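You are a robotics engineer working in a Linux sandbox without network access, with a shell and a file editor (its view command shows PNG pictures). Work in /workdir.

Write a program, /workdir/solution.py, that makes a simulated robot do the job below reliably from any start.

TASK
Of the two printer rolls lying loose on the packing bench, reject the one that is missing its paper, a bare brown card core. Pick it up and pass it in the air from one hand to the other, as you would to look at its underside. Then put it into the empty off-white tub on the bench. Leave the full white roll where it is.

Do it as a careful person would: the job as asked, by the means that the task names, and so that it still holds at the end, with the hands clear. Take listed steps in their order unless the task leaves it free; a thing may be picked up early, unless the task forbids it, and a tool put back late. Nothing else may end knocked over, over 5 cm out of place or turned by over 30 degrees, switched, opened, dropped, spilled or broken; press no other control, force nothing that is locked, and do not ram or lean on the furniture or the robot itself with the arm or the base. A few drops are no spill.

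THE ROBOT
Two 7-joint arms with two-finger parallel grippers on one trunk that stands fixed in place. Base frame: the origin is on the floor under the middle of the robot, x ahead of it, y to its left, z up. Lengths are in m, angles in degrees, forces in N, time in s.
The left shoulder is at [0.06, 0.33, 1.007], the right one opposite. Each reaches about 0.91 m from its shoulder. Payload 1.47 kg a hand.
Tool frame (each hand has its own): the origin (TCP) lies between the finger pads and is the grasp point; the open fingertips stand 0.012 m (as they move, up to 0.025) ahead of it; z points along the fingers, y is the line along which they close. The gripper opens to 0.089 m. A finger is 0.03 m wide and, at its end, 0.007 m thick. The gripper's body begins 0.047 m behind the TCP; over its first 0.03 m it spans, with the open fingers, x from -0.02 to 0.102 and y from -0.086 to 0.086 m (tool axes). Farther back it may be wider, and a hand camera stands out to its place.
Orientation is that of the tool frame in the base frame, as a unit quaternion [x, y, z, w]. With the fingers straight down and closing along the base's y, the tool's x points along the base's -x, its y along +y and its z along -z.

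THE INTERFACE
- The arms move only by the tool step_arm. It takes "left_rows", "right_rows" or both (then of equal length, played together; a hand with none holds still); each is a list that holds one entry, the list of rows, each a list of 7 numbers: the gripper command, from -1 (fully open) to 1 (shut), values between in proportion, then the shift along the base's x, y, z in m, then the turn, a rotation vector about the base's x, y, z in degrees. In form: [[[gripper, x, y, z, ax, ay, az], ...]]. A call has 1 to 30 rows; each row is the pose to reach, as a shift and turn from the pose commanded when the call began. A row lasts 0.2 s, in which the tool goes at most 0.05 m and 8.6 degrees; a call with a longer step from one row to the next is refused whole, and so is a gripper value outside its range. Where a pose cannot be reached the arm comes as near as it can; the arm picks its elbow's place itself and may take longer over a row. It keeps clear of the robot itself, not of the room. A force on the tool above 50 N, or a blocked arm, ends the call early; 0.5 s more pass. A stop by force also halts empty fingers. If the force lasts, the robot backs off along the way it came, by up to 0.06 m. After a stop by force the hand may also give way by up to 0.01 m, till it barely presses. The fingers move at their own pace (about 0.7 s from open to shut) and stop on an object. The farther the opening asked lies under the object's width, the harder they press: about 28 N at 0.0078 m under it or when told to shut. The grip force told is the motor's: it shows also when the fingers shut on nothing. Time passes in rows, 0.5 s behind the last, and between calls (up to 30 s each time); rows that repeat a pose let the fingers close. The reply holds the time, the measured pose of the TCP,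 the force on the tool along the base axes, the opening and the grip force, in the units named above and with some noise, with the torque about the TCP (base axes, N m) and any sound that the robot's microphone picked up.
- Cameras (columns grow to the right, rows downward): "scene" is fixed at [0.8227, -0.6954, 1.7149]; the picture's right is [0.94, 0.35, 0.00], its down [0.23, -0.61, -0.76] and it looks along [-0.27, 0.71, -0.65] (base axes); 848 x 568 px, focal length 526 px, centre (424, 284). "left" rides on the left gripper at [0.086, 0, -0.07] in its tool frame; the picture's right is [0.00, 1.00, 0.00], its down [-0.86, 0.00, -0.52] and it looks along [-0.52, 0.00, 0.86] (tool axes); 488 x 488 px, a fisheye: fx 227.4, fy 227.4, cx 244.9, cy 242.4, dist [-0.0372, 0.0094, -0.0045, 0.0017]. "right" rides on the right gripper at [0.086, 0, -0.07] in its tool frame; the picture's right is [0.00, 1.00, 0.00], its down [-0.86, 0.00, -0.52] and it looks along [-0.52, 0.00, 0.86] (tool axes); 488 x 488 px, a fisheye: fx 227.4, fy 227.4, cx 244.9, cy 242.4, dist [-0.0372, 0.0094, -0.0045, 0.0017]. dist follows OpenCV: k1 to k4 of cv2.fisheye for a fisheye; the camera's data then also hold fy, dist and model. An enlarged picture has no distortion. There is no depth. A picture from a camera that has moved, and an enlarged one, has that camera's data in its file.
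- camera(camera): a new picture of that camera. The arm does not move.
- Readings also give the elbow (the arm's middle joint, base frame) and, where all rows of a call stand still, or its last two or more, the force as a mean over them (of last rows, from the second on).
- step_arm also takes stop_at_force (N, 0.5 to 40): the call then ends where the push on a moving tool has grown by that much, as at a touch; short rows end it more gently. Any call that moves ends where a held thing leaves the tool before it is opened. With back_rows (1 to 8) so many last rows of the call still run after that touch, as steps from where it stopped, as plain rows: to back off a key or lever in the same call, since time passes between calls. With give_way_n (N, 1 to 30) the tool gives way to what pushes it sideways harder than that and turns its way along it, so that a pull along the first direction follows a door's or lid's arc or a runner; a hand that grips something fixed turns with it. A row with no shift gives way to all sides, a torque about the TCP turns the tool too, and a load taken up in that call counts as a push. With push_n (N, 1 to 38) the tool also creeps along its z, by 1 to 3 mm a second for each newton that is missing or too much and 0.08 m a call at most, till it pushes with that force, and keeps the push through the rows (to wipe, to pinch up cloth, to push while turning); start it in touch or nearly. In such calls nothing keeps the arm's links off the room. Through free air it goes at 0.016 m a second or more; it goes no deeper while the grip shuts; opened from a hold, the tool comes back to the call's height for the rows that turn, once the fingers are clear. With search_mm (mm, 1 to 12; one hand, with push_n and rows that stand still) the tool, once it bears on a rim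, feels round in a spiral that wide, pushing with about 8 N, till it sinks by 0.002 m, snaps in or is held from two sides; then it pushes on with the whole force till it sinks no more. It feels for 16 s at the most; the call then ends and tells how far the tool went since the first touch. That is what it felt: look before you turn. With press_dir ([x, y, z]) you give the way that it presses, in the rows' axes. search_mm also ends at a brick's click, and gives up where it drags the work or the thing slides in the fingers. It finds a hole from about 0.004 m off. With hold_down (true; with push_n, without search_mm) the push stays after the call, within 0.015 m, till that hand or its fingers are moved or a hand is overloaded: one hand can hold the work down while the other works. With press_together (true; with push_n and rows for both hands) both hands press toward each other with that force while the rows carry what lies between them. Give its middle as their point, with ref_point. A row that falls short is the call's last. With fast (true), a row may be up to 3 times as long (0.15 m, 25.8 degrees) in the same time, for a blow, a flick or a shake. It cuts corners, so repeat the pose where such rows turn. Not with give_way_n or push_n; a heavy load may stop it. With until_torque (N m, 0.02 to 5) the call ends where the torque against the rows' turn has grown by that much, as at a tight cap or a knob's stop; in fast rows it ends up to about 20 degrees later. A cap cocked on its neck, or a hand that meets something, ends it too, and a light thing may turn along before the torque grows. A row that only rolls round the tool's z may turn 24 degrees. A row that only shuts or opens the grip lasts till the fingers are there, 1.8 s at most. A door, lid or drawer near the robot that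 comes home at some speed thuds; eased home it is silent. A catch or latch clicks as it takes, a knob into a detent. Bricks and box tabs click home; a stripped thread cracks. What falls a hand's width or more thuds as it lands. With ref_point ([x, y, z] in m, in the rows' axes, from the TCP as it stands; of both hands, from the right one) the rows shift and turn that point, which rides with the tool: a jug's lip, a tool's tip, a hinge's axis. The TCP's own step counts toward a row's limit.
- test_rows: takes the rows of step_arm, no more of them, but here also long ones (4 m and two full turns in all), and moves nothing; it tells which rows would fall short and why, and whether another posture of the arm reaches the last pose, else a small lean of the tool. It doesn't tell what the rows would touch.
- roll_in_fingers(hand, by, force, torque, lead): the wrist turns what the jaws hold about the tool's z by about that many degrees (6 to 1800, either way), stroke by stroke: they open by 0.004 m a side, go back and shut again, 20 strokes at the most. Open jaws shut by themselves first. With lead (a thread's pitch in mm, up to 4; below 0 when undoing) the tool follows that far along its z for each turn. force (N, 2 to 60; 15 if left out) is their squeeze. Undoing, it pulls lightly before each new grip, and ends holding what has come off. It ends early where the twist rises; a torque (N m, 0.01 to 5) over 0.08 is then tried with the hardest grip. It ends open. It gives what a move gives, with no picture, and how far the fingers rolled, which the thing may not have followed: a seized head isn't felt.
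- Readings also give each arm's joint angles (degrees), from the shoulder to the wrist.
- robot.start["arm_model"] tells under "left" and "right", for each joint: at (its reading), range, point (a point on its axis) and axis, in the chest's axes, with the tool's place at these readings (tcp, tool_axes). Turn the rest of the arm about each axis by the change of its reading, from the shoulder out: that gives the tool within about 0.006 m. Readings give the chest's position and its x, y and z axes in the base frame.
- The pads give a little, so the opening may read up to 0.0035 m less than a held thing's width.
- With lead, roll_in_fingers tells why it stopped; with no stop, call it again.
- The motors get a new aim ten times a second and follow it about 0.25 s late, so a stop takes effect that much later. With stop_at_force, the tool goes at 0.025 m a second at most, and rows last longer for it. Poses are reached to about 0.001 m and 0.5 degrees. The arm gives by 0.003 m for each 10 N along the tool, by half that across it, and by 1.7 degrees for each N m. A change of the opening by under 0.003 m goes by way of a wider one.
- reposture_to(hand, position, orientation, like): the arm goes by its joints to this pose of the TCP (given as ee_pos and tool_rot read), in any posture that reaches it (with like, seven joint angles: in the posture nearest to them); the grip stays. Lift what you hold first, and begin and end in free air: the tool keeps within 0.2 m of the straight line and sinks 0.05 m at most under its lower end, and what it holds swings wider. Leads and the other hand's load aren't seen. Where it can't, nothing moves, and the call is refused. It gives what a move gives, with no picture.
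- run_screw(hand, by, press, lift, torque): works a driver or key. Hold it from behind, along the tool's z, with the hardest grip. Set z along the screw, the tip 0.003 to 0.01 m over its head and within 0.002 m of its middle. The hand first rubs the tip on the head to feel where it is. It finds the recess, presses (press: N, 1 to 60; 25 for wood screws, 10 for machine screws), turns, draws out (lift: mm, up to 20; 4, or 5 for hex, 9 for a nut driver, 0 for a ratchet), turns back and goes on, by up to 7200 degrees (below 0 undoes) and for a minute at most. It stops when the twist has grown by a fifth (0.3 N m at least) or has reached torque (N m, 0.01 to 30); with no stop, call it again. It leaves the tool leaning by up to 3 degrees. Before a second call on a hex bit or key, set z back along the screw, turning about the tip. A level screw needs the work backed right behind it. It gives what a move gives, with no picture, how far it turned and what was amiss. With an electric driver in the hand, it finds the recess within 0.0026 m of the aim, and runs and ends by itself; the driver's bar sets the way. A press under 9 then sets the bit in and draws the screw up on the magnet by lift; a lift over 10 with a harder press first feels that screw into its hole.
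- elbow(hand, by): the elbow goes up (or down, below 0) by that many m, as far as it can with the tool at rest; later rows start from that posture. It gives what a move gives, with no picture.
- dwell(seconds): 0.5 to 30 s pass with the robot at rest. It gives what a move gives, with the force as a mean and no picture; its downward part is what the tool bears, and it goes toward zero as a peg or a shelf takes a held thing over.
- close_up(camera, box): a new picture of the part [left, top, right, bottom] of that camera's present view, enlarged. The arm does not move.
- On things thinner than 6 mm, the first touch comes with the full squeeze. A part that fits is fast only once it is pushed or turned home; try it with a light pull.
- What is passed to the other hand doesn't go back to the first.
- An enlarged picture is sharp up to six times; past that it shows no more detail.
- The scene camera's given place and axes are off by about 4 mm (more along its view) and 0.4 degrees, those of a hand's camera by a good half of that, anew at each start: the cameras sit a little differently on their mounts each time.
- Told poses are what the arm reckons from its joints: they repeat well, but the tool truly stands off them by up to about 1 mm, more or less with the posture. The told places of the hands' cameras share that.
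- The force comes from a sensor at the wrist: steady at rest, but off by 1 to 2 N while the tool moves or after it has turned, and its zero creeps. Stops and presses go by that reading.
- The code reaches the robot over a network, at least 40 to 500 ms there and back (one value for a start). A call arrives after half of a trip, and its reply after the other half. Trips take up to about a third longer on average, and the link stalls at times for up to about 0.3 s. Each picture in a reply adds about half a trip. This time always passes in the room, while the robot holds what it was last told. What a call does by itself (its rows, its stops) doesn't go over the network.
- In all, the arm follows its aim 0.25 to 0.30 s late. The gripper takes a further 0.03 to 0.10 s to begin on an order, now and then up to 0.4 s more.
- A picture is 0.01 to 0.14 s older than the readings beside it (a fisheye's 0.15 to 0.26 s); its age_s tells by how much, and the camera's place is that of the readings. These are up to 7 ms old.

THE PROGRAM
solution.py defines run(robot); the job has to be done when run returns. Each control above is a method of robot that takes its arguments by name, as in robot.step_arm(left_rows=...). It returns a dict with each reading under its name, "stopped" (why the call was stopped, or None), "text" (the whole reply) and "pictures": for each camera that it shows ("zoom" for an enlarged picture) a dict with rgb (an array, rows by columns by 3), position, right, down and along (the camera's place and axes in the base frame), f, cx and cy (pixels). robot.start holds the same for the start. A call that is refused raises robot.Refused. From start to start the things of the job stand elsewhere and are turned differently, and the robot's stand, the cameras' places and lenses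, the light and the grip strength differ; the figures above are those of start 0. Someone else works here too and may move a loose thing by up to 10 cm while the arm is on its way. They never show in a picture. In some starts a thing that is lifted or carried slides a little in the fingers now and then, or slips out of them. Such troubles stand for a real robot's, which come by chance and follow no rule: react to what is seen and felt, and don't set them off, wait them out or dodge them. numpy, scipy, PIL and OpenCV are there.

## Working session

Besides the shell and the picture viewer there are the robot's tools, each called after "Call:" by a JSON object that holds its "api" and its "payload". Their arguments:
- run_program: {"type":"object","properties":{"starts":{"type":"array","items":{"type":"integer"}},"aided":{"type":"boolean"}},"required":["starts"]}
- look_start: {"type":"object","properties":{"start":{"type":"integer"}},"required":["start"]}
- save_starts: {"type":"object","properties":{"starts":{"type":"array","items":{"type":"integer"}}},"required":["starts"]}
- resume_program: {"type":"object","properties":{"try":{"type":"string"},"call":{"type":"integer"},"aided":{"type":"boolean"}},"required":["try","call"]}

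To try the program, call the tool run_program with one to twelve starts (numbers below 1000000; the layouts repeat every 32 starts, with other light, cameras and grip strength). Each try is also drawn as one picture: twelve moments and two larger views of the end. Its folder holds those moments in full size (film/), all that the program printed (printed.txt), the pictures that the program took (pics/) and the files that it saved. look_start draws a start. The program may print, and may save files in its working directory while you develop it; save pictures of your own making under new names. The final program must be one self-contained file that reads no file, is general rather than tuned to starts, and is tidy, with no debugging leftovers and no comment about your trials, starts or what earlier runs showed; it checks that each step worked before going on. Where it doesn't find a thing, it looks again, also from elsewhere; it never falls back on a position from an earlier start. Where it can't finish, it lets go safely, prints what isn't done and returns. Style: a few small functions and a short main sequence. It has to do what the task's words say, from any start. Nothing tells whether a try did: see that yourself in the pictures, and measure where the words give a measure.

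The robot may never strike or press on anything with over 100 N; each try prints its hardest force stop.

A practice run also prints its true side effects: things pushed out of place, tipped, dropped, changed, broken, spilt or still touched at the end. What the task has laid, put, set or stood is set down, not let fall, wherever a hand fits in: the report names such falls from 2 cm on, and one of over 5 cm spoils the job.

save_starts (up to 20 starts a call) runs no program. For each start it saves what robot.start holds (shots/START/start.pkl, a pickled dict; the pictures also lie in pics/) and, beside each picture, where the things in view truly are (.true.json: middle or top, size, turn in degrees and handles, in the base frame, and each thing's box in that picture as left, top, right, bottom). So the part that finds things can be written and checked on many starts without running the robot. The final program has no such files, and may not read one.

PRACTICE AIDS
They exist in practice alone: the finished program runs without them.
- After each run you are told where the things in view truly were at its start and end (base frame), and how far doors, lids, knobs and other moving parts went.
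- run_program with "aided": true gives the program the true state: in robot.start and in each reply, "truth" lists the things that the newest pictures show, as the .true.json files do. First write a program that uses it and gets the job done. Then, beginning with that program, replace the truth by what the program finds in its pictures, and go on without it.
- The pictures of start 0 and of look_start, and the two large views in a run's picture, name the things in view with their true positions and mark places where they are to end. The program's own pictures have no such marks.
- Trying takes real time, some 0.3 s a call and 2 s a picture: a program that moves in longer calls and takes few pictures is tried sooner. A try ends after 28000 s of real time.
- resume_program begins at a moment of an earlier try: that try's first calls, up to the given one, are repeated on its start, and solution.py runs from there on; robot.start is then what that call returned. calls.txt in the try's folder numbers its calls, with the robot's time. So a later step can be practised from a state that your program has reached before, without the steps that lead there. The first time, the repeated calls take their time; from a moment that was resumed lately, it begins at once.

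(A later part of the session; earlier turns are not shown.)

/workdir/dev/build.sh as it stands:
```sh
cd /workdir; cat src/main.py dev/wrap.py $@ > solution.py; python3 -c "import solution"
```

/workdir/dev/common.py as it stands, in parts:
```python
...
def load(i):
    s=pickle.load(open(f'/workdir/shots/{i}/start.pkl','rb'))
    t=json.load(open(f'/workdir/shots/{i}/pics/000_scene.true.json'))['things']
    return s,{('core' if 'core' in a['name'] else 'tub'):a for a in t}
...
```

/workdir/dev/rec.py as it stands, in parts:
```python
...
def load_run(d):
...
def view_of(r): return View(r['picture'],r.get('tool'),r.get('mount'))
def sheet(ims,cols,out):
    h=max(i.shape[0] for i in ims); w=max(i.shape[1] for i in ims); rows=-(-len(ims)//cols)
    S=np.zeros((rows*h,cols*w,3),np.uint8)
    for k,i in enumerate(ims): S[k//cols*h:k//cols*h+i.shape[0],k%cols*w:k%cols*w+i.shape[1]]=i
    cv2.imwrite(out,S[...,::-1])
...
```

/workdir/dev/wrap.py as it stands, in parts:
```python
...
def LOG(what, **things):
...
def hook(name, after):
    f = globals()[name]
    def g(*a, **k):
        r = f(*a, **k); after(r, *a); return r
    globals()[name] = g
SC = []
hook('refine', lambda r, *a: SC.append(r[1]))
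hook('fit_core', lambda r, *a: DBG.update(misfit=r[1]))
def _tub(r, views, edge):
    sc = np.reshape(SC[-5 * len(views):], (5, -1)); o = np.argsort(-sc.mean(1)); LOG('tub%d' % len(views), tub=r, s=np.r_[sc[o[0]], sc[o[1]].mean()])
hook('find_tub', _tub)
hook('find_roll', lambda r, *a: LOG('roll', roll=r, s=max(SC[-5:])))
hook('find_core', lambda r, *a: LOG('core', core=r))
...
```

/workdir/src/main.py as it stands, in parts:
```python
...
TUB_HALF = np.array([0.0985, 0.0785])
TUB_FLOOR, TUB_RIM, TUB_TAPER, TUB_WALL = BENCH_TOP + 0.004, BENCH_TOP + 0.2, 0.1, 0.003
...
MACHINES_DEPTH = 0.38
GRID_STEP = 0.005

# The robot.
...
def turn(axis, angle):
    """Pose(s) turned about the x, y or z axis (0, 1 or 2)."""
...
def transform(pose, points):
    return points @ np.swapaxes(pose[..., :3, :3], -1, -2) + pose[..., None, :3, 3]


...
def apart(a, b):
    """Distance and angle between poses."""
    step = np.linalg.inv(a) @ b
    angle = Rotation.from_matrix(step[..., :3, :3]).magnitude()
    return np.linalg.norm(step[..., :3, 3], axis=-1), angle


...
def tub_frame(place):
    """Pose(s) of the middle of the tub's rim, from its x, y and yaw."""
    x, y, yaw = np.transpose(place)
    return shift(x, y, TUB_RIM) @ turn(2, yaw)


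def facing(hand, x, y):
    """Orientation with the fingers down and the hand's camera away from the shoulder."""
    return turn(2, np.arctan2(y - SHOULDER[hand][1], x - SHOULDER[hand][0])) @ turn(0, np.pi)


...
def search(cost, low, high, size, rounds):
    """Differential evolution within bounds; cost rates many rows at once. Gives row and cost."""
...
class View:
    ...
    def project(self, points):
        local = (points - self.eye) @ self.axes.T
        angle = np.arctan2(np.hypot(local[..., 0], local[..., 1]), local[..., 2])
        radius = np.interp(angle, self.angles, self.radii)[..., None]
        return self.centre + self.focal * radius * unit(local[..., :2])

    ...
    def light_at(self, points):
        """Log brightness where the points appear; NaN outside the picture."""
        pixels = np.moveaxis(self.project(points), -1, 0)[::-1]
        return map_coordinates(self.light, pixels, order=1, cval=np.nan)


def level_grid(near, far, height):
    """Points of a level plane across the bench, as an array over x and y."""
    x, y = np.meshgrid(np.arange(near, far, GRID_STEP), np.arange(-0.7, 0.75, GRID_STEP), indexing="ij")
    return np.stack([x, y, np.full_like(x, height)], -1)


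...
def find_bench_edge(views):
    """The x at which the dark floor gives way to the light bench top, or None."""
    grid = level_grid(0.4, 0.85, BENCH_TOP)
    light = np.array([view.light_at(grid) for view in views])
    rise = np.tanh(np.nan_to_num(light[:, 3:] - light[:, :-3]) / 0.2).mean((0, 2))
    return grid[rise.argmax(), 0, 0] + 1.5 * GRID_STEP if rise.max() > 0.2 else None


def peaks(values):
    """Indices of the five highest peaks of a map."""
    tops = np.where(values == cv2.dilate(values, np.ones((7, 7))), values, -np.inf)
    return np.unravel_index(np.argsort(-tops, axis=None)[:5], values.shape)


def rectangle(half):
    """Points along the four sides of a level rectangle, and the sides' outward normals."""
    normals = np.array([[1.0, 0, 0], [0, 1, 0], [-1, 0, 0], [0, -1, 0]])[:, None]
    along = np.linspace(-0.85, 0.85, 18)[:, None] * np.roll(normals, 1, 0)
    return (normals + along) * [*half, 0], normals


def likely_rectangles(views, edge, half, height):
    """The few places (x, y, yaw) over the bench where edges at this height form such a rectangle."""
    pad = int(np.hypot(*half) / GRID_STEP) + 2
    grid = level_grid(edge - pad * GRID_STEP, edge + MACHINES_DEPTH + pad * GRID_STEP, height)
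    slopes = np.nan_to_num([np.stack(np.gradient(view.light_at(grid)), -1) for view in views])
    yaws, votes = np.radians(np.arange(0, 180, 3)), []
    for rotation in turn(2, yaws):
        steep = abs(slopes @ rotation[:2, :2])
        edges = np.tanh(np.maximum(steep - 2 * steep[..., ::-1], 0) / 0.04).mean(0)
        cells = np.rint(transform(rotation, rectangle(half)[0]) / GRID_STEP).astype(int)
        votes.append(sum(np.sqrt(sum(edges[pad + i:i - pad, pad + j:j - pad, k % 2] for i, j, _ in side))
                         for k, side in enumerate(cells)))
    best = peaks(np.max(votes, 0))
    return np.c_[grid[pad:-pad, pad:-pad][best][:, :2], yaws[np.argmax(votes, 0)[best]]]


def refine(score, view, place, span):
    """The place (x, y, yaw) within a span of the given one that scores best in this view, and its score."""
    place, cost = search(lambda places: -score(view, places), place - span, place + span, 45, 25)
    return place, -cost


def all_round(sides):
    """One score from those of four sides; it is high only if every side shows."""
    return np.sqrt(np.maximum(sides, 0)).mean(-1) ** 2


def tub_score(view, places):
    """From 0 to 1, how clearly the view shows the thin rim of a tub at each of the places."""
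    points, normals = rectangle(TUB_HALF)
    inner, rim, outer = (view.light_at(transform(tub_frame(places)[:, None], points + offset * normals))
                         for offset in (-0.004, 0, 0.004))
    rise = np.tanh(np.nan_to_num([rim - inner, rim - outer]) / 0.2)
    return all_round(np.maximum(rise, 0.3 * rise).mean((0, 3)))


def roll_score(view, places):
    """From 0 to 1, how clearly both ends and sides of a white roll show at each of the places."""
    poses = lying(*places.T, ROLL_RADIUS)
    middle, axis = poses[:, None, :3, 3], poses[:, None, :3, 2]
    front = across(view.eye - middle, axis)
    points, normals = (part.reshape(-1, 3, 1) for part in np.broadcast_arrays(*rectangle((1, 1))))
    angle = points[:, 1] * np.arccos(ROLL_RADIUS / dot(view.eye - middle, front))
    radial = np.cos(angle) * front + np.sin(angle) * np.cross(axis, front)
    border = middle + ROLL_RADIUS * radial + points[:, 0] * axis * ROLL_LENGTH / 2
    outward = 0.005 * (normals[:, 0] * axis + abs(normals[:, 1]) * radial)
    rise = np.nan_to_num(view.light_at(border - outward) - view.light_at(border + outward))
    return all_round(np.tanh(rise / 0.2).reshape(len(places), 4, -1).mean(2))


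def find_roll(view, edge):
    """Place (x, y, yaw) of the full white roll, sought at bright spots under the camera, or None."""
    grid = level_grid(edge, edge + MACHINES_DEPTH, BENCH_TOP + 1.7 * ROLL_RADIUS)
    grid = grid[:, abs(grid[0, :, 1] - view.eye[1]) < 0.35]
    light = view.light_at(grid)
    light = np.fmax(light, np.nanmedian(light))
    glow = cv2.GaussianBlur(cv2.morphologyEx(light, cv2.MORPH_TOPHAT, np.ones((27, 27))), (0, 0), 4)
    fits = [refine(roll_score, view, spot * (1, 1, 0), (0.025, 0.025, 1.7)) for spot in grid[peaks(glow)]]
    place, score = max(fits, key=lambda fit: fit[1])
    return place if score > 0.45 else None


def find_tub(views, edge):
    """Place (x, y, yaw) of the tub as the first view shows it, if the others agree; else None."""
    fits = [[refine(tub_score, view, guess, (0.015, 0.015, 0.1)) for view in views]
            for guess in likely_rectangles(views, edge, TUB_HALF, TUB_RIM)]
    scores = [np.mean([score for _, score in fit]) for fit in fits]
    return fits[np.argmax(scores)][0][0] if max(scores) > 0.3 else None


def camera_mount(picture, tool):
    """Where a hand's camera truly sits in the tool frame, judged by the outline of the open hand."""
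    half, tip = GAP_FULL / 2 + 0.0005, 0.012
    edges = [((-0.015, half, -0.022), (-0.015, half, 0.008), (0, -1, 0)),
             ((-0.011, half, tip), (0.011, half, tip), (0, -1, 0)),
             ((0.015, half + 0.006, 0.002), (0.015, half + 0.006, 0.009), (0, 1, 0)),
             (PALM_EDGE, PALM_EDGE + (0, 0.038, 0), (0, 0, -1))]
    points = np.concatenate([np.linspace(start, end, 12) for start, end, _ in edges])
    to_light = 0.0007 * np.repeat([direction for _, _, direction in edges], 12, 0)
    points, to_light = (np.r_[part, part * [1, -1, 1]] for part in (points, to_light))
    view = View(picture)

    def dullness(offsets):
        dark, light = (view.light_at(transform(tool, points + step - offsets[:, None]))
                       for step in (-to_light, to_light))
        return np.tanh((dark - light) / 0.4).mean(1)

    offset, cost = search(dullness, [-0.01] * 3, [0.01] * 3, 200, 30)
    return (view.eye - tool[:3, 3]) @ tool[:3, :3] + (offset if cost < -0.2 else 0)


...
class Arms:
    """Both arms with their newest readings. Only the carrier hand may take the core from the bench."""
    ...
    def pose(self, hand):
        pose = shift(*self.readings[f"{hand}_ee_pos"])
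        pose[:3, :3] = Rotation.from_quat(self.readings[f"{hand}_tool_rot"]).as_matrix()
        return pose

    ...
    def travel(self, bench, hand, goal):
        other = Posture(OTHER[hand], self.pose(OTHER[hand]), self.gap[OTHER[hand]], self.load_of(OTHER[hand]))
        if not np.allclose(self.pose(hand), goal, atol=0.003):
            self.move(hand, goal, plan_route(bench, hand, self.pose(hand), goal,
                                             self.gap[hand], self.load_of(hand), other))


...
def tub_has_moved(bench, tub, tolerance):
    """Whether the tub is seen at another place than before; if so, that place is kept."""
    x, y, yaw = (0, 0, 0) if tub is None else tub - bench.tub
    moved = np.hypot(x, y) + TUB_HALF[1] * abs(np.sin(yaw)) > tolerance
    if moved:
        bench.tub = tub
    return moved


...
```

Call:
{"api": "run_program", "payload": {"starts": [5,7,18,19,20,21,22,23,32,33,34,35], "aided": true}}

```text
start 5: the program ran to its end; ended at 104 s after 39 calls; force stops 0; side effects: none; picture: runs/012_start5/film.png
truly, at the start (base frame, m): spent card core middle [0.834, 0.248, 0.895], turned 151.0 degrees; white tub middle [0.814, -0.004, 0.98], turned -104.0 degrees
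truly, at the end (base frame, m): spent card core middle [0.793, 0.012, 0.936], turned 100.0 degrees; white tub middle [0.814, -0.004, 0.98], turned -104.0 degrees; paper roll middle [0.82, 0.384, 0.92], turned -90.0 degrees
truly, parts that move: print button slides from 0 (shut) to 5 (open) mm: -0 at the start, -0 to -0 on the way, -0 at the end; printer lid turns from 0 (shut) to 100 (open) degrees: -0 at the start, -0 to -0 on the way, -0 at the end; kitchen scale tare button slides from 0 (shut) to 2 (open) mm: -0 at the start, -0 to -0 on the way, -0 at the end
Done: the core was passed from hand to hand and is in the tub.
t 104 cpu 11

start 7: the program ran to its end; ended at 91 s after 39 calls; force stops 0; side effects: none; picture: runs/012_start7/film.png
truly, at the start (base frame, m): spent card core middle [0.675, 0.347, 0.895], turned -152.0 degrees; white tub middle [0.808, 0.006, 0.98], turned -150.0 degrees
truly, at the end (base frame, m): spent card core middle [0.79, -0.016, 0.936], turned -135.0 degrees; white tub middle [0.808, 0.006, 0.98], turned -150.0 degrees; paper roll middle [0.72, 0.496, 0.92], turned -90.0 degrees
truly, parts that move: print button slides from 0 (shut) to 5 (open) mm: -0 at the start, -0 to -0 on the way, -0 at the end; printer lid turns from 0 (shut) to 100 (open) degrees: -0 at the start, -0 to -0 on the way, -0 at the end; main switch turns from 0 (shut) to 90 (open) degrees: 90 at the start, 90 to 90 on the way, 90 at the end; start button slides from 0 (shut) to 5 (open) mm: -0 at the start, -0 to -0 on the way, -0 at the end; stop button slides from 0 (shut) to 5 (open) mm: -0 at the start, -0 to -0 on the way, -0 at the end
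Done: the core was passed from hand to hand and is in the tub.
t 91 cpu 12

start 18: the program ran to its end; ended at 123 s after 48 calls; force stops 0; side effects: none; picture: runs/012_start18/film.png
truly, at the start (base frame, m): spent card core middle [0.785, 0.211, 0.895], turned 101.0 degrees; white tub middle [0.872, -0.122, 0.98], turned 148.0 degrees
truly, at the end (base frame, m): spent card core middle [0.89, -0.136, 0.898], turned -163.0 degrees; white tub middle [0.923, -0.146, 0.98], turned 148.0 degrees; paper roll middle [0.758, 0.4, 0.92], turned -90.0 degrees
truly, parts that move: print button slides from 0 (shut) to 5 (open) mm: -0 at the start, -0 to -0 on the way, -0 at the end; kitchen scale tare button slides from 0 (shut) to 2 (open) mm: -0 at the start, -0 to -0 on the way, -0 at the end; start button slides from 0 (shut) to 5 (open) mm: -0 at the start, -0 to -0 on the way, -0 at the end; stop button slides from 0 (shut) to 5 (open) mm: -0 at the start, -0 to -0 on the way, -0 at the end; main switch turns from 0 (shut) to 90 (open) degrees: 90 at the start, 90 to 90 on the way, 90 at the end; reset button slides from 0 (shut) to 5 (open) mm: -0 at the start, -0 to -0 on the way, -0 at the end
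112.1 right None ['heard: thud']
Done: the core was passed from hand to hand and is in the tub.
t 123 cpu 18

start 19: the program ran to its end; ended at 95 s after 39 calls; force stops 0; side effects: none; picture: runs/012_start19/film.png
truly, at the start (base frame, m): spent card core middle [0.683, 0.243, 0.895], turned 156.0 degrees; white tub middle [0.771, -0.099, 0.98], turned 100.0 degrees
truly, at the end (base frame, m): spent card core middle [0.737, -0.121, 0.936], turned -125.0 degrees; white tub middle [0.771, -0.099, 0.98], turned 100.0 degrees; paper roll middle [0.737, 0.4, 0.92], turned -90.0 degrees
truly, parts that move: print button slides from 0 (shut) to 5 (open) mm: -0 at the start, -0 to -0 on the way, -0 at the end; printer lid turns from 0 (shut) to 100 (open) degrees: -0 at the start, -0 to -0 on the way, -0 at the end; kitchen scale tare button slides from 0 (shut) to 2 (open) mm: -0 at the start, -0 to -0 on the way, -0 at the end; start button slides from 0 (shut) to 5 (open) mm: -0 at the start, -0 to -0 on the way, -0 at the end; main switch turns from 0 (shut) to 90 (open) degrees: 90 at the start, 90 to 90 on the way, 90 at the end; stop button slides from 0 (shut) to 5 (open) mm: -0 at the start, -0 to -0 on the way, -0 at the end; reset button slides from 0 (shut) to 5 (open) mm: -0 at the start, -0 to -0 on the way, -0 at the end
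Done: the core was passed from hand to hand and is in the tub.
t 95 cpu 11

start 20: the program ran to its end; ended at 99 s after 39 calls; force stops 0; side effects: none; picture: runs/012_start20/film.png
truly, at the start (base frame, m): spent card core middle [0.732, 0.189, 0.895], turned -99.0 degrees; white tub middle [0.794, -0.126, 0.98], turned -115.0 degrees
truly, at the end (base frame, m): spent card core middle [0.831, -0.121, 0.936], turned -84.0 degrees; white tub middle [0.794, -0.126, 0.98], turned -115.0 degrees; paper roll middle [0.824, 0.4, 0.92], turned -90.0 degrees
truly, parts that move: print button slides from 0 (shut) to 5 (open) mm: -0 at the start, -0 to -0 on the way, -0 at the end; kitchen scale tare button slides from 0 (shut) to 2 (open) mm: -0 at the start, -0 to -0 on the way, -0 at the end; printer lid turns from 0 (shut) to 100 (open) degrees: -0 at the start, -0 to -0 on the way, -0 at the end; start button slides from 0 (shut) to 5 (open) mm: -0 at the start, -0 to -0 on the way, -0 at the end; main switch turns from 0 (shut) to 90 (open) degrees: 90 at the start, 90 to 90 on the way, 90 at the end
Done: the core was passed from hand to hand and is in the tub.
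t 99 cpu 13

start 21: the program ran to its end; ended at 102 s after 39 calls; force stops 0; side effects: none; picture: runs/012_start21/film.png
truly, at the start (base frame, m): spent card core middle [0.703, 0.162, 0.895], turned 29.0 degrees; white tub middle [0.717, -0.242, 0.98], turned 12.0 degrees
truly, at the end (base frame, m): spent card core middle [0.723, -0.263, 0.936], turned -94.0 degrees; white tub middle [0.717, -0.242, 0.98], turned 12.0 degrees; paper roll middle [0.72, 0.289, 0.92], turned -90.0 degrees
truly, parts that move: print button slides from 0 (shut) to 5 (open) mm: -0 at the start, -0 to -0 on the way, -0 at the end; printer lid turns from 0 (shut) to 100 (open) degrees: -0 at the start, -0 to -0 on the way, -0 at the end; start button slides from 0 (shut) to 5 (open) mm: -0 at the start, -0 to -0 on the way, -0 at the end; main switch turns from 0 (shut) to 90 (open) degrees: 90 at the start, 90 to 90 on the way, 90 at the end
Done: the core was passed from hand to hand and is in the tub.
t 102 cpu 11

start 22: the program ran to its end; ended at 98 s after 38 calls; force stops 0; side effects: none; picture: runs/012_start22/film.png
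truly, at the start (base frame, m): spent card core middle [0.729, 0.161, 0.895], turned -38.0 degrees; white tub middle [0.794, -0.198, 0.98], turned -169.0 degrees
truly, at the end (base frame, m): spent card core middle [0.826, -0.206, 0.936], turned -42.0 degrees; white tub middle [0.794, -0.198, 0.98], turned -169.0 degrees; paper roll middle [0.72, 0.402, 0.92], turned -90.0 degrees
truly, parts that move: print button slides from 0 (shut) to 5 (open) mm: -0 at the start, -0 to -0 on the way, -0 at the end; kitchen scale tare button slides from 0 (shut) to 2 (open) mm: -0 at the start, -0 to -0 on the way, -0 at the end; printer lid turns from 0 (shut) to 100 (open) degrees: -0 at the start, -0 to -0 on the way, -0 at the end; main switch turns from 0 (shut) to 90 (open) degrees: 90 at the start, 90 to 90 on the way, 90 at the end; start button slides from 0 (shut) to 5 (open) mm: -0 at the start, -0 to -0 on the way, -0 at the end; stop button slides from 0 (shut) to 5 (open) mm: -0 at the start, -0 to -0 on the way, -0 at the end
Done: the core was passed from hand to hand and is in the tub.
t 98 cpu 13

start 23: the program ran to its end; ended at 99 s after 39 calls; force stops 0; side effects: none; picture: runs/012_start23/film.png
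truly, at the start (base frame, m): spent card core middle [0.767, 0.133, 0.895], turned 116.0 degrees; white tub middle [0.791, -0.232, 0.98], turned -157.0 degrees
truly, at the end (base frame, m): spent card core middle [0.803, -0.248, 0.936], turned 162.0 degrees; white tub middle [0.791, -0.232, 0.98], turned -157.0 degrees; paper roll middle [0.77, 0.383, 0.92], turned -90.0 degrees
truly, parts that move: print button slides from 0 (shut) to 5 (open) mm: -0 at the start, -0 to -0 on the way, -0 at the end; kitchen scale tare button slides from 0 (shut) to 2 (open) mm: -0 at the start, -0 to -0 on the way, -0 at the end; printer lid turns from 0 (shut) to 100 (open) degrees: -0 at the start, -0 to -0 on the way, -0 at the end; start button slides from 0 (shut) to 5 (open) mm: -0 at the start, -0 to -0 on the way, -0 at the end; stop button slides from 0 (shut) to 5 (open) mm: -0 at the start, -0 to -0 on the way, -0 at the end; main switch turns from 0 (shut) to 90 (open) degrees: 90 at the start, 90 to 90 on the way, 90 at the end; reset button slides from 0 (shut) to 5 (open) mm: -0 at the start, -0 to -0 on the way, -0 at the end; emergency stop button slides from 0 (shut) to 13 (open) mm: 0 at the start, 0 to 0 on the way, 0 at the end
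Done: the core was passed from hand to hand and is in the tub.
t 99 cpu 13

start 32: the program ran to its end; ended at 110 s after 39 calls; force stops 0; side effects: none; picture: runs/012_start32/film.png
truly, at the start (base frame, m): spent card core middle [0.829, 0.23, 0.895], turned 58.0 degrees; white tub middle [0.749, -0.226, 0.98], turned -152.0 degrees
truly, at the end (base frame, m): spent card core middle [0.779, -0.227, 0.936], turned -112.0 degrees; white tub middle [0.749, -0.226, 0.98], turned -152.0 degrees; paper roll middle [0.821, 0.4, 0.92], turned -90.0 degrees
truly, parts that move: print button slides from 0 (shut) to 5 (open) mm: -0 at the start, -0 to -0 on the way, -0 at the end; printer lid turns from 0 (shut) to 100 (open) degrees: -0 at the start, -0 to -0 on the way, -0 at the end; start button slides from 0 (shut) to 5 (open) mm: -0 at the start, -0 to -0 on the way, -0 at the end; stop button slides from 0 (shut) to 5 (open) mm: -0 at the start, -0 to -0 on the way, -0 at the end; main switch turns from 0 (shut) to 90 (open) degrees: 90 at the start, 90 to 90 on the way, 90 at the end; reset button slides from 0 (shut) to 5 (open) mm: -0 at the start, -0 to -0 on the way, -0 at the end; emergency stop button slides from 0 (shut) to 13 (open) mm: 0 at the start, 0 to 0 on the way, 0 at the end
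Done: the core was passed from hand to hand and is in the tub.
t 110 cpu 13

start 33: the program ran to its end; ended at 106 s after 45 calls; force stops 0; side effects: none; picture: runs/012_start33/film.png
truly, at the start (base frame, m): spent card core middle [0.681, 0.368, 0.895], turned -4.0 degrees; white tub middle [0.707, -0.176, 0.98], turned 163.0 degrees
truly, at the end (base frame, m): spent card core middle [0.73, -0.145, 0.936], turned -88.0 degrees; white tub middle [0.707, -0.174, 0.98], turned 163.0 degrees; paper roll middle [0.58, 0.45, 0.92], turned -90.0 degrees
truly, parts that move: print button slides from 0 (shut) to 5 (open) mm: -0 at the start, -0 to -0 on the way, -0 at the end; printer lid turns from 0 (shut) to 100 (open) degrees: -0 at the start, -0 to -0 on the way, -0 at the end; kitchen scale tare button slides from 0 (shut) to 2 (open) mm: -0 at the start, -0 to -0 on the way, -0 at the end; start button slides from 0 (shut) to 5 (open) mm: -0 at the start, -0 to -0 on the way, -0 at the end; stop button slides from 0 (shut) to 5 (open) mm: -0 at the start, -0 to -0 on the way, -0 at the end; main switch turns from 0 (shut) to 90 (open) degrees: 90 at the start, 90 to 90 on the way, 90 at the end; reset button slides from 0 (shut) to 5 (open) mm: -0 at the start, -0 to -0 on the way, -0 at the end; emergency stop button slides from 0 (shut) to 13 (open) mm: 0 at the start, 0 to 0 on the way, 0 at the end
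Done: the core was passed from hand to hand and is in the tub.
t 106 cpu 16

start 34: the program ran to its end; ended at 129 s after 48 calls; force stops 0; side effects: none; picture: runs/012_start34/film.png
truly, at the start (base frame, m): spent card core middle [0.655, 0.206, 0.895], turned 63.0 degrees; white tub middle [0.832, -0.048, 0.98], turned 45.0 degrees
truly, at the end (base frame, m): spent card core middle [0.81, 0.019, 0.93], turned -4.0 degrees; white tub middle [0.859, 0.036, 0.98], turned 45.0 degrees; paper roll middle [0.72, 0.358, 0.92], turned -90.0 degrees
truly, parts that move: print button slides from 0 (shut) to 5 (open) mm: -0 at the start, -0 to -0 on the way, -0 at the end; printer lid turns from 0 (shut) to 100 (open) degrees: -0 at the start, -0 to -0 on the way, -0 at the end
114.6 right None ['heard: thud']
Done: the core was passed from hand to hand and is in the tub.
t 129 cpu 22

start 35: the program ran to its end; ended at 94 s after 39 calls; force stops 0; side effects: none; picture: runs/012_start35/film.png
truly, at the start (base frame, m): spent card core middle [0.579, 0.195, 0.895], turned -56.0 degrees; white tub middle [0.582, -0.175, 0.98], turned 78.0 degrees
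truly, at the end (base frame, m): spent card core middle [0.602, -0.182, 0.936], turned -26.0 degrees; white tub middle [0.582, -0.175, 0.98], turned 78.0 degrees; paper roll middle [0.654, 0.35, 0.92], turned -90.0 degrees
truly, parts that move: print button slides from 0 (shut) to 5 (open) mm: -0 at the start, -0 to -0 on the way, -0 at the end; kitchen scale tare button slides from 0 (shut) to 2 (open) mm: -0 at the start, -0 to -0 on the way, -0 at the end; printer lid turns from 0 (shut) to 100 (open) degrees: -0 at the start, -0 to -0 on the way, -0 at the end; start button slides from 0 (shut) to 5 (open) mm: -0 at the start, -0 to -0 on the way, -0 at the end; main switch turns from 0 (shut) to 90 (open) degrees: 90 at the start, 90 to 90 on the way, 90 at the end
Done: the core was passed from hand to hand and is in the tub.
t 94 cpu 11
```

```bash
cd /workdir/runs; for i in 33 34 18; do echo "== $i"; tail -n +5 012_start$i/log.txt | sed -E 's/^ *//; s/(tub|core) err//; s/, /,/g; s/ misfit.*//' | tr '\n' '|'; echo; done; grep -h tub1 012_*/log.txt | sed -E 's/.*tub1: //; s/tub err//; s/, /,/g; s/ s=/ /' | sort -t'[' -k3 | awk 'NR<=8' ; echo gaps; for d in 012_*; do echo -n "${d#*start}:$(grep lower $d/log.txt | tail -1 | sed 's/.*=//') "; done; echo; grep -h held 012_*/log.txt | sed -E 's/.*(held.).*slid=/\1 /' | sort -k2 -r | head -6; cut -c1-125 012_start33/moves.txt | tail -9
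```

```text
== 33
34.1 tub1: [-1,20,0] s=[0.48 0.24]|34.1 held1: [1,1,2,0] slid=0.003|50.5 tub1: [-1,20,0] s=[0.48 0.23]|50.5 held2: [1,0,1,-1] slid=0.001|67.1 tub1: [-1,20,0] s=[0.48 0.23]|67.1 lower: gap=0.001|74.9 tub2: [7,19,0] s=[0.21 0.51 0.2 ]|74.9 held1: [2,0,-3,-2] slid=0.006|74.9 lower: gap=0.001|78.4 tub2: [6,13,0] s=[0.18 0.51 0.28]|78.4 held1: [0,0,1,0] slid=0.003|78.4 lower: gap=0.001|81.8 tub2: [6,14,0] s=[0.26 0.51 0.2 ]|81.8 held1: [3,0,-5,-1] slid=0.006|101.9 peek: ok=1|
== 34
36.7 tub1: [-9,-5,0] s=[0.65 0.25]|36.7 held1: [0,1,-1,1] slid=0.001|54.1 tub1: [-8,-5,-1] s=[0.67 0.25]|54.1 held2: [-1,0,0,0] slid=0.001|74.6 tub1: [-8,-5,-1] s=[0.67 0.25]|74.6 held2: [0,0,-1,0] slid=0.001|93.5 tub1: [-8,-5,-1] s=[0.67 0.25]|93.5 lower: gap=0.08|99.8 tub2: [-1,-2,-1] s=[0.41 0.62 0.26]|99.8 held1: [0,1,-1,0] slid=0.001|99.8 lower: gap=0.083|103.8 tub2: [0,-3,0] s=[0.45 0.62 0.25]|103.8 held1: [3,2,-4,-1] slid=0.005|122.1 peek: ok=1|
== 18
36.0 tub1: [4,3,0] s=[0.49 0.24]|36.0 held1: [0,0,-3,0] slid=0.003|54.2 tub1: [4,3,-1] s=[0.56 0.43]|54.2 held2: [-1,-2,0,0] slid=0.002|69.4 tub1: [4,3,-1] s=[0.57 0.28]|69.4 held2: [-1,-1,0,-1] slid=0.002|87.1 tub1: [4,3,-1] s=[0.57 0.43]|87.1 lower: gap=0.092|95.3 tub2: [-1,0,-1] s=[0.5  0.52 0.18]|95.3 held1: [-1,0,4,1] slid=0.004|95.3 lower: gap=0.09|100.7 tub2: [-1,0,0] s=[0.5  0.5  0.28]|100.7 held1: [0,0,3,0] slid=0.004|118.8 peek: ok=1|
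[0,-2,0] [0.46 0.19]
[-1,20,0] [0.48 0.23]
[-1,20,0] [0.48 0.23]
[-1,20,0] [0.48 0.24]
[4,3,0] [0.49 0.24]
[0,-2,0] [0.51 0.19]
[-1,10,0] [0.53 0.27]
[4,3,-1] [0.56 0.43]
gaps
18:0.09 19:0.033 20:0.003 21:0.001 22:0.001 23:0.001 32:0.001 33:0.001 34:0.083 35:0.001 5:0.059 7:0.053 
held1 0.007 misfit=0.001
held1 0.006 misfit=0.002
held1 0.006 misfit=0.002
held1 0.005 misfit=0.002
held2 0.005 misfit=0.001
held1 0.004 misfit=0.001
 78.4 right n5 [0.7195, -0.157, 1.195] [-10  13  32  83 -26  44 -33] f[0.0, 0.2, -0.3] gaps 0.0889 0.2 0.0289 11.6 None [] [(
 81.8 right n4 [0.6853, -0.1503, 1.2091] [  0  27  33  51 -23  83 -41] f[0.0, -0.1, 0.0] gaps 0.0889 0.1 0.0289 12.5 None [] 
 92.8 right n11 [0.7186, -0.1538, 0.989] [ -4  29  25  83 -12  50   5] f[-0.5, -0.4, 1.3] gaps 0.0889 0.0 0.0285 11.9 None []
 94.2 right n3 [0.7186, -0.1539, 0.988] [ -4  29  25  83 -12  50   5] f[0.0, 0.0, 0.0] gaps 0.0889 0.1 0.0378 0.0 None [] [([
 97.1 right n11 [0.6848, -0.1493, 1.2102] [  0  27  30  50 -21  83 -42] f[0.1, 0.0, 0.1] gaps 0.0889 0.1 0.0378 0.1 None [] [
100.2 right n12 [0.6419, -0.1729, 1.1507] [-10   3  26  94  -2  53   1] f[0.1, -0.1, 0.1] gaps 0.0889 0.1 0.0378 0.1 None [] 
101.9 right n3 [0.642, -0.1727, 1.151] [-10   3  26  93  -1  54   1] f[-0.1, -0.2, 0.0] gaps 0.0889 0.0 0.0889 0.1 None [] [(
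105.2 right n12 [0.4021, -0.2002, 1.2203] [ -3 -54  13 135  23  53 -18] f[0.2, -0.2, -0.1] gaps 0.0889 0.1 0.0889 0.0 None []
106.3 left n2 [0.4023, 0.3001, 1.2204] [ -1 -56   3 138   7  52  -5] f[-0.3, 1.2, -1.5] gaps 0.0889 0.1 0.0889 0.1 None [] [(
```

```bash
cd /workdir && cat > dev/t14.py <<'E'
exec(open('/workdir/dev/rec.py').read())
W=pickle.load(open('dev/worlds.pkl','rb')); A={}
for d in sorted(glob.glob('runs/01[12]*')):
    R=load_run(d); e=W[int(d.split('start')[1])%32][0]; seen=set()
    for k,r in enumerate(R[:20]):
        if r['camera']=='left' or 'white tub' not in r['T']: continue
        kind='scene' if r['camera']=='scene' else 'entry' if r['holds'] else 'look' if k<3 else None
        if kind is None: continue
        u=r['T']['white tub']; t=np.r_[u['centre'][:2],np.radians(u['yaw'])]; v=view_of(r)
        fits=[refine(tub_score,v,g,(0.015,0.015,0.1)) for g in likely_rectangles([v],e,TUB_HALF,TUB_RIM)]
        good=[(s,np.hypot(*(p-t)[:2])*1000,abs(np.degrees(np.sin(p[2]-t[2])))) for p,s in fits if np.hypot(*(p-t)[:2])<0.025]; bad=[s for p,s in fits if np.hypot(*(p-t)[:2])>=0.025]
        A.setdefault(kind,[]).append((*max(good,default=(0,99,99)),max(bad,default=0),int(d.split('start')[1]),k))
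for k,a in A.items():
    a=np.array(a); print(k,len(a),'true',np.percentile(a[:,0],[0,10,50]),'err',np.percentile(a[:,1],[50,90,100]),'yaw',a[:,2].max().round(1),'false',np.percentile(a[:,3],[50,90,100])); print(a[np.argsort(a[:,0]-a[:,3])[:3]])
E
OMP_NUM_THREADS=1 python3 dev/t14.py
```

```text
look 24 true [0.   0.3  0.45] err [ 2.99  6.   99.  ] yaw 99.0 false [0.18 0.23 0.34]
[[ 0.   99.   99.    0.22 33.    1.  ]
 [ 0.   99.   99.    0.19 14.    1.  ]
 [ 0.37  3.26  0.03  0.34  4.    1.  ]]
scene 111 true [0.   0.48 0.62] err [ 6.64 14.55 99.  ] yaw 99.0 false [0.27 0.29 0.34]
[[ 0.   99.   99.    0.23 10.    5.  ]
 [ 0.   99.   99.    0.22 10.    2.  ]
 [ 0.36 23.19 57.29  0.24 10.   10.  ]]
entry 33 true [0.   0.   0.43] err [ 1.78 99.   99.  ] yaw 99.0 false [0.22 0.28 0.38]
[[ 0.   99.   99.    0.34 33.   10.  ]
 [ 0.   99.   99.    0.27 14.   11.  ]
 [ 0.   99.   99.    0.25 10.    9.  ]]
```

```bash
cd /workdir && cat > dev/t15.py <<'E'
exec(open('/workdir/dev/rec.py').read())
W=pickle.load(open('dev/worlds.pkl','rb')); ims=[]
for d,ks in (('012_start33',(1,10)),('011_start14',(1,11)),('011_start10',(2,9))):
    R=load_run('runs/'+d); e=W[int(d.split('start')[1])%32][0]
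    for k in ks:
        r=R[k]; u=r['T']['white tub']; t=np.r_[u['centre'][:2],np.radians(u['yaw'])]; v=view_of(r); im=r['picture']['rgb'].copy()
        p,s=refine(tub_score,v,t,(0.015,0.015,0.1)); print(d,k,1000*(p-t),round(s,2))
        for g in likely_rectangles([v],e,TUB_HALF,TUB_RIM):
            for side in transform(tub_frame(g),rectangle(TUB_HALF)[0]): cv2.polylines(im,[np.int32(v.project(side))],False,(255,0,0),1)
        c=np.int32(np.clip(v.project(np.r_[t[:2],TUB_RIM]),165,np.array(im.shape[1::-1])-165)); ims.append(im[c[1]-165:c[1]+165,c[0]-165:c[0]+165])
sheet(ims,3,'dev/a.png')
E
OMP_NUM_THREADS=1 python3 dev/t15.py
```

```text
012_start33 1 [ 1.33 -1.31 -4.53] 0.49
012_start33 10 [ 1.31 -0.18  3.95] 0.41
011_start14 1 [-1.07  2.01 -2.13] 0.6
011_start14 11 [ 0.35 -1.02 12.89] 0.41
011_start10 2 [-5.91  0.54  0.57] 0.54
011_start10 9 [-0.08 -1.66  3.39] 0.43
```

View /workdir/dev/a.png

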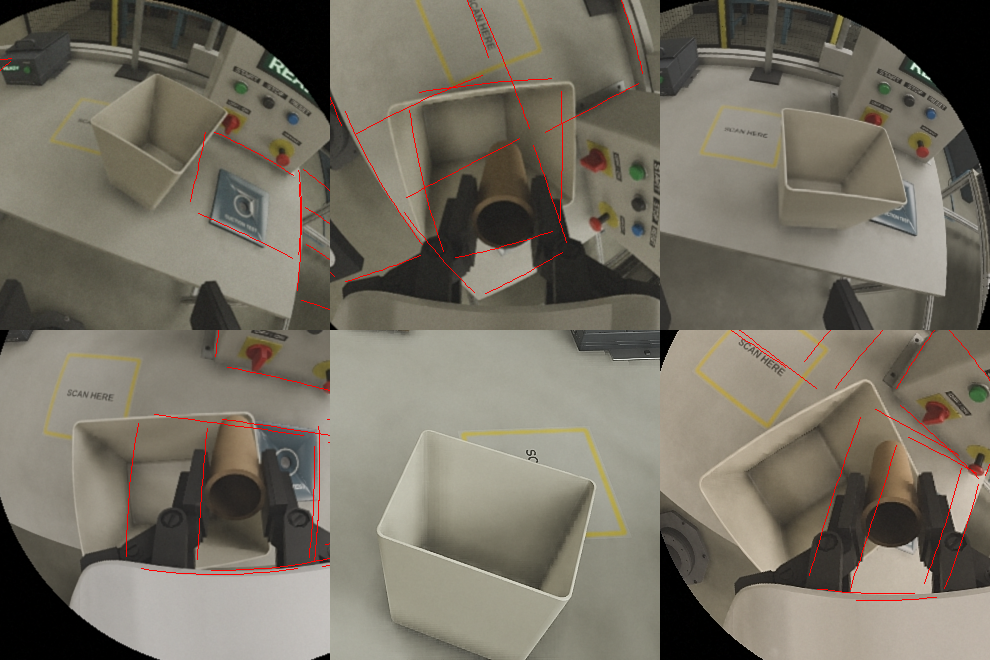

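```bash
cd /workdir && python3 - <<'E'
def cut(s,a,b,new):
    i=s.index(a); j=s.index(b,i) if b else len(s); return s[:i]+new+s[j:]
p='src/main.py'; s=open(p).read()
s=cut(s,'def likely_rectangles','def refine(','')
s=cut(s,'def tub_score','def roll_score','''def ridge(middle, *flanks):
    """Up to 1, how far a line is brighter than both its flanks."""
    rises = np.tanh(np.nan_to_num(middle - np.array(flanks)) / 0.2)
    return np.maximum(rises, 0.3 * rises).mean(0)


def tub_score(view, places):
    """From 0 to 1, how clearly the view shows the thin rim of a tub at each of the places."""
    points, normals = rectangle(TUB_HALF)
    return all_round(ridge(*(view.light_at(transform(tub_frame(places)[:, None], points + step * normals))
                             for step in (0, -0.004, 0.004))).mean(2))


def likely_tubs(view, edge):
    """The few places (x, y, yaw) on a grid over the bench where a rim shows best."""
    step, pad = 0.0025, 50
    grid = level_grid(edge - pad * step, edge + MACHINES_DEPTH + pad * step, TUB_RIM, step)
    light, yaws, scores = view.light_at(grid), np.radians(np.arange(0, 180, 2)), []
    points, normals = rectangle(TUB_HALF / step)
    for rotation in turn(2, yaws):
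        sides, flanks = (np.rint(transform(rotation, part)[..., :2]).astype(int)
                         for part in (points, 2 * normals[:2, 0]))
        ridges = [ridge(light, np.roll(light, way, (0, 1)), np.roll(light, -way, (0, 1))) for way in flanks]
        scores.append(all_round(np.dstack([
            sum(ridges[k % 2][pad + i:i - pad, pad + j:j - pad] for i, j in side) / len(side)
            for k, side in enumerate(sides)])))
    best = peaks(np.max(scores, 0))
    return np.c_[grid[pad:-pad, pad:-pad][best][:, :2], yaws[np.argmax(scores, 0)[best]]]


def find_tub(view, edge):
    """Place (x, y, yaw) of the tub, or None."""
    return best_place(tub_score, view, likely_tubs(view, edge), (0.008, 0.008, 0.05), 0.32)


''')
i=s.index('def find_tub(views'); s=s[:i]+s[s.index('def camera_mount'):]
s=cut(s,'def refine(','def all_round','''def best_place(score, view, guesses, span, least):
    """The place (x, y, yaw) within a span of any guess that scores best, or None if it is poor."""
    fits = [search(lambda places: -score(view, places), guess - span, guess + span, 45, 25)
            for guess in guesses]
    place, cost = min(fits, key=lambda fit: fit[1])
    return place if -cost > least else None


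''')
s=cut(s,'    fits = [refine(roll_score','def camera_mount','''    return best_place(roll_score, view, grid[peaks(glow)] * (1, 1, 0), (0.025, 0.025, 1.7), 0.45)


''')
s=cut(s,'def level_grid','    return np.stack([x, y','''def level_grid(near, far, height, step=0.005):
    """Points of a level plane across the bench, as an array over x and y."""
    x, y = np.meshgrid(np.arange(near, far, step), np.arange(-0.7, 0.75, step), indexing="ij")
''')
s=s.replace('grid[rise.argmax(), 0, 0] + 1.5 * GRID_STEP','grid[rise.argmax():, 0, 0][:4].mean()').replace('GRID_STEP = 0.005\n','')
open(p,'w').write(s)
E
sed -i 's/fits=\[refine.*/t0=time.time(); fits=[(p,-c) for p,c in [search(lambda q:-tub_score(v,q),g-(0.008,0.008,0.05),g+(0.008,0.008,0.05),45,25) for g in likely_tubs(v,e)]]; dt=time.time()-t0/; s/^W=/import time; W=/; s/if kind is None: continue/if kind is None or kind=="scene" and k<5 and k>2: continue/' dev/t14.py; echo 'print(dt)' >> dev/t14.py; OMP_NUM_THREADS=1 python3 dev/t14.py
```

```text
look 24 true [0.27 0.38 0.46] err [2.56 3.93 6.55] yaw 1.1 false [0.27 0.31 0.34]
[[ 0.37  3.26  0.04  0.34  4.    1.  ]
 [ 0.27  6.55  0.29  0.2  16.    1.  ]
 [ 0.41  4.06  0.05  0.27 11.    1.  ]]
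scene 99 true [0.42 0.5  0.62] err [ 6.51 13.96 20.03] yaw 1.0 false [0.3  0.34 0.36]
[[ 0.42  3.19  0.91  0.31 20.   11.  ]
 [ 0.48 13.96  0.25  0.34 14.   10.  ]
 [ 0.47 13.59  0.23  0.32 14.    2.  ]]
entry 33 true [0.31 0.36 0.43] err [1.51 2.57 3.05] yaw 1.0 false [0.29 0.34 0.4 ]
[[ 0.31  2.58  0.3   0.26 16.    9.  ]
 [ 0.41  1.32  0.22  0.34 33.   10.  ]
 [ 0.33  1.77  0.57  0.25  7.   11.  ]]
1.2283298969268799
```

```bash
cd /workdir && python3 - <<'E'
def cut(s,a,b,new):
    i=s.index(a); j=s.index(b,i) if b else len(s); return s[:i]+new+s[j:]
p='src/main.py'; s=open(p).read()
s=cut(s,'def best_place(','def all_round','''def refine(score, view, guesses, span):
    """For each guess, the place (x, y, yaw) within a span of it that scores best, and its score."""
    fits = [search(lambda places: -score(view, places), guess - span, guess + span, 45, 25)
            for guess in guesses]
    return [(place, -cost) for place, cost in fits]


def best_of(fits, least):
    place, score = max(fits, key=lambda fit: fit[1])
    return place if score > least else None


''')
s=cut(s,'def find_tub(','def roll_score','''def find_tub(views, edge):
    """Place (x, y, yaw) of the tub in the first view, or None. Other views that agree back it up."""
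    first, *others = (refine(tub_score, view, likely_tubs(view, edge), (0.008, 0.008, 0.05)) for view in views)

    def backing(place):
        return max((score for fits in others for other, score in fits if tub_shift(place, other) < 0.03), default=0)

    return best_of([(place, score + backing(place)) for place, score in first], 0.42)


''')
s=s.replace('best_place(roll_score, view, grid[peaks(glow)] * (1, 1, 0), (0.025, 0.025, 1.7), 0.45)','best_of(refine(roll_score, view, grid[peaks(glow)] * (1, 1, 0), (0.025, 0.025, 1.7)), 0.45)')
s=s.replace('''def facing(''','''def tub_shift(place, other):
    """About how far the tub's rim is apart at two places (x, y, yaw)."""
    x, y, yaw = place - other
    return np.hypot(x, y) + TUB_HALF[1] * abs(np.sin(yaw))


def facing(''')
s=cut(s,'    x, y, yaw = (0, 0, 0) if tub','    if moved:','''    moved = tub is not None and tub_shift(tub, bench.tub) > tolerance
''')
s=s.replace('''        if not np.allclose(self.pose(hand), goal, atol=0.003):
''','''        if any(np.greater(apart(self.pose(hand), goal), (0.002, 0.015))):
''')
open(p,'w').write(s)
p='dev/wrap.py'; s=open(p).read()
s=cut(s,"hook('refine'","hook('fit_core'","hook('best_of', lambda r, fits, least: SC.append(sorted(f[1] for f in fits)[::-1][:2]))\n")
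s=cut(s,"    sc = np.reshape","hook('find_tub'","    LOG('tub%d' % len(views), tub=r, s=SC[-1])\n").replace('s=max(SC[-5:])','s=SC[-1]')
open(p,'w').write(s)
E
cat > dev/inject.py <<'E'

# ---- dev only: make my own drops, to practise the recovery
_play = Arms.play; INJ = dict(done=False)
def play(self, hand, poses, **options):
    mode = int(abs(self.robot.start['left_ee_pos'][1]) * 1e4) % 4
    if not INJ['done'] and self.load is not None and hand == self.carrier and not options and (hand, len(poses) > 6) == [('left', True), ('right', True), ('left', True), ('right', True)][mode]:
        INJ['done'] = True; n = int(len(poses) * [0.5, 0.2, 0.95, 0.5][mode]) + 1
        _play(self, hand, poses[:n]); print('INJECT drop', hand, mode, self.pose(hand)[:3, 3])
        self.robot.step_arm(**{hand + '_rows': [[[1 - 2 * 0.034 / 0.089, 0, 0, 0, 0, 0, 0]] * 3]})
        return _play(self, hand, poses[n - 1:n].repeat(2, 0))
    return _play(self, hand, poses, **options)
Arms.play = play
E
bash dev/build.sh dev/inject.py
```

```text
(no output)
```

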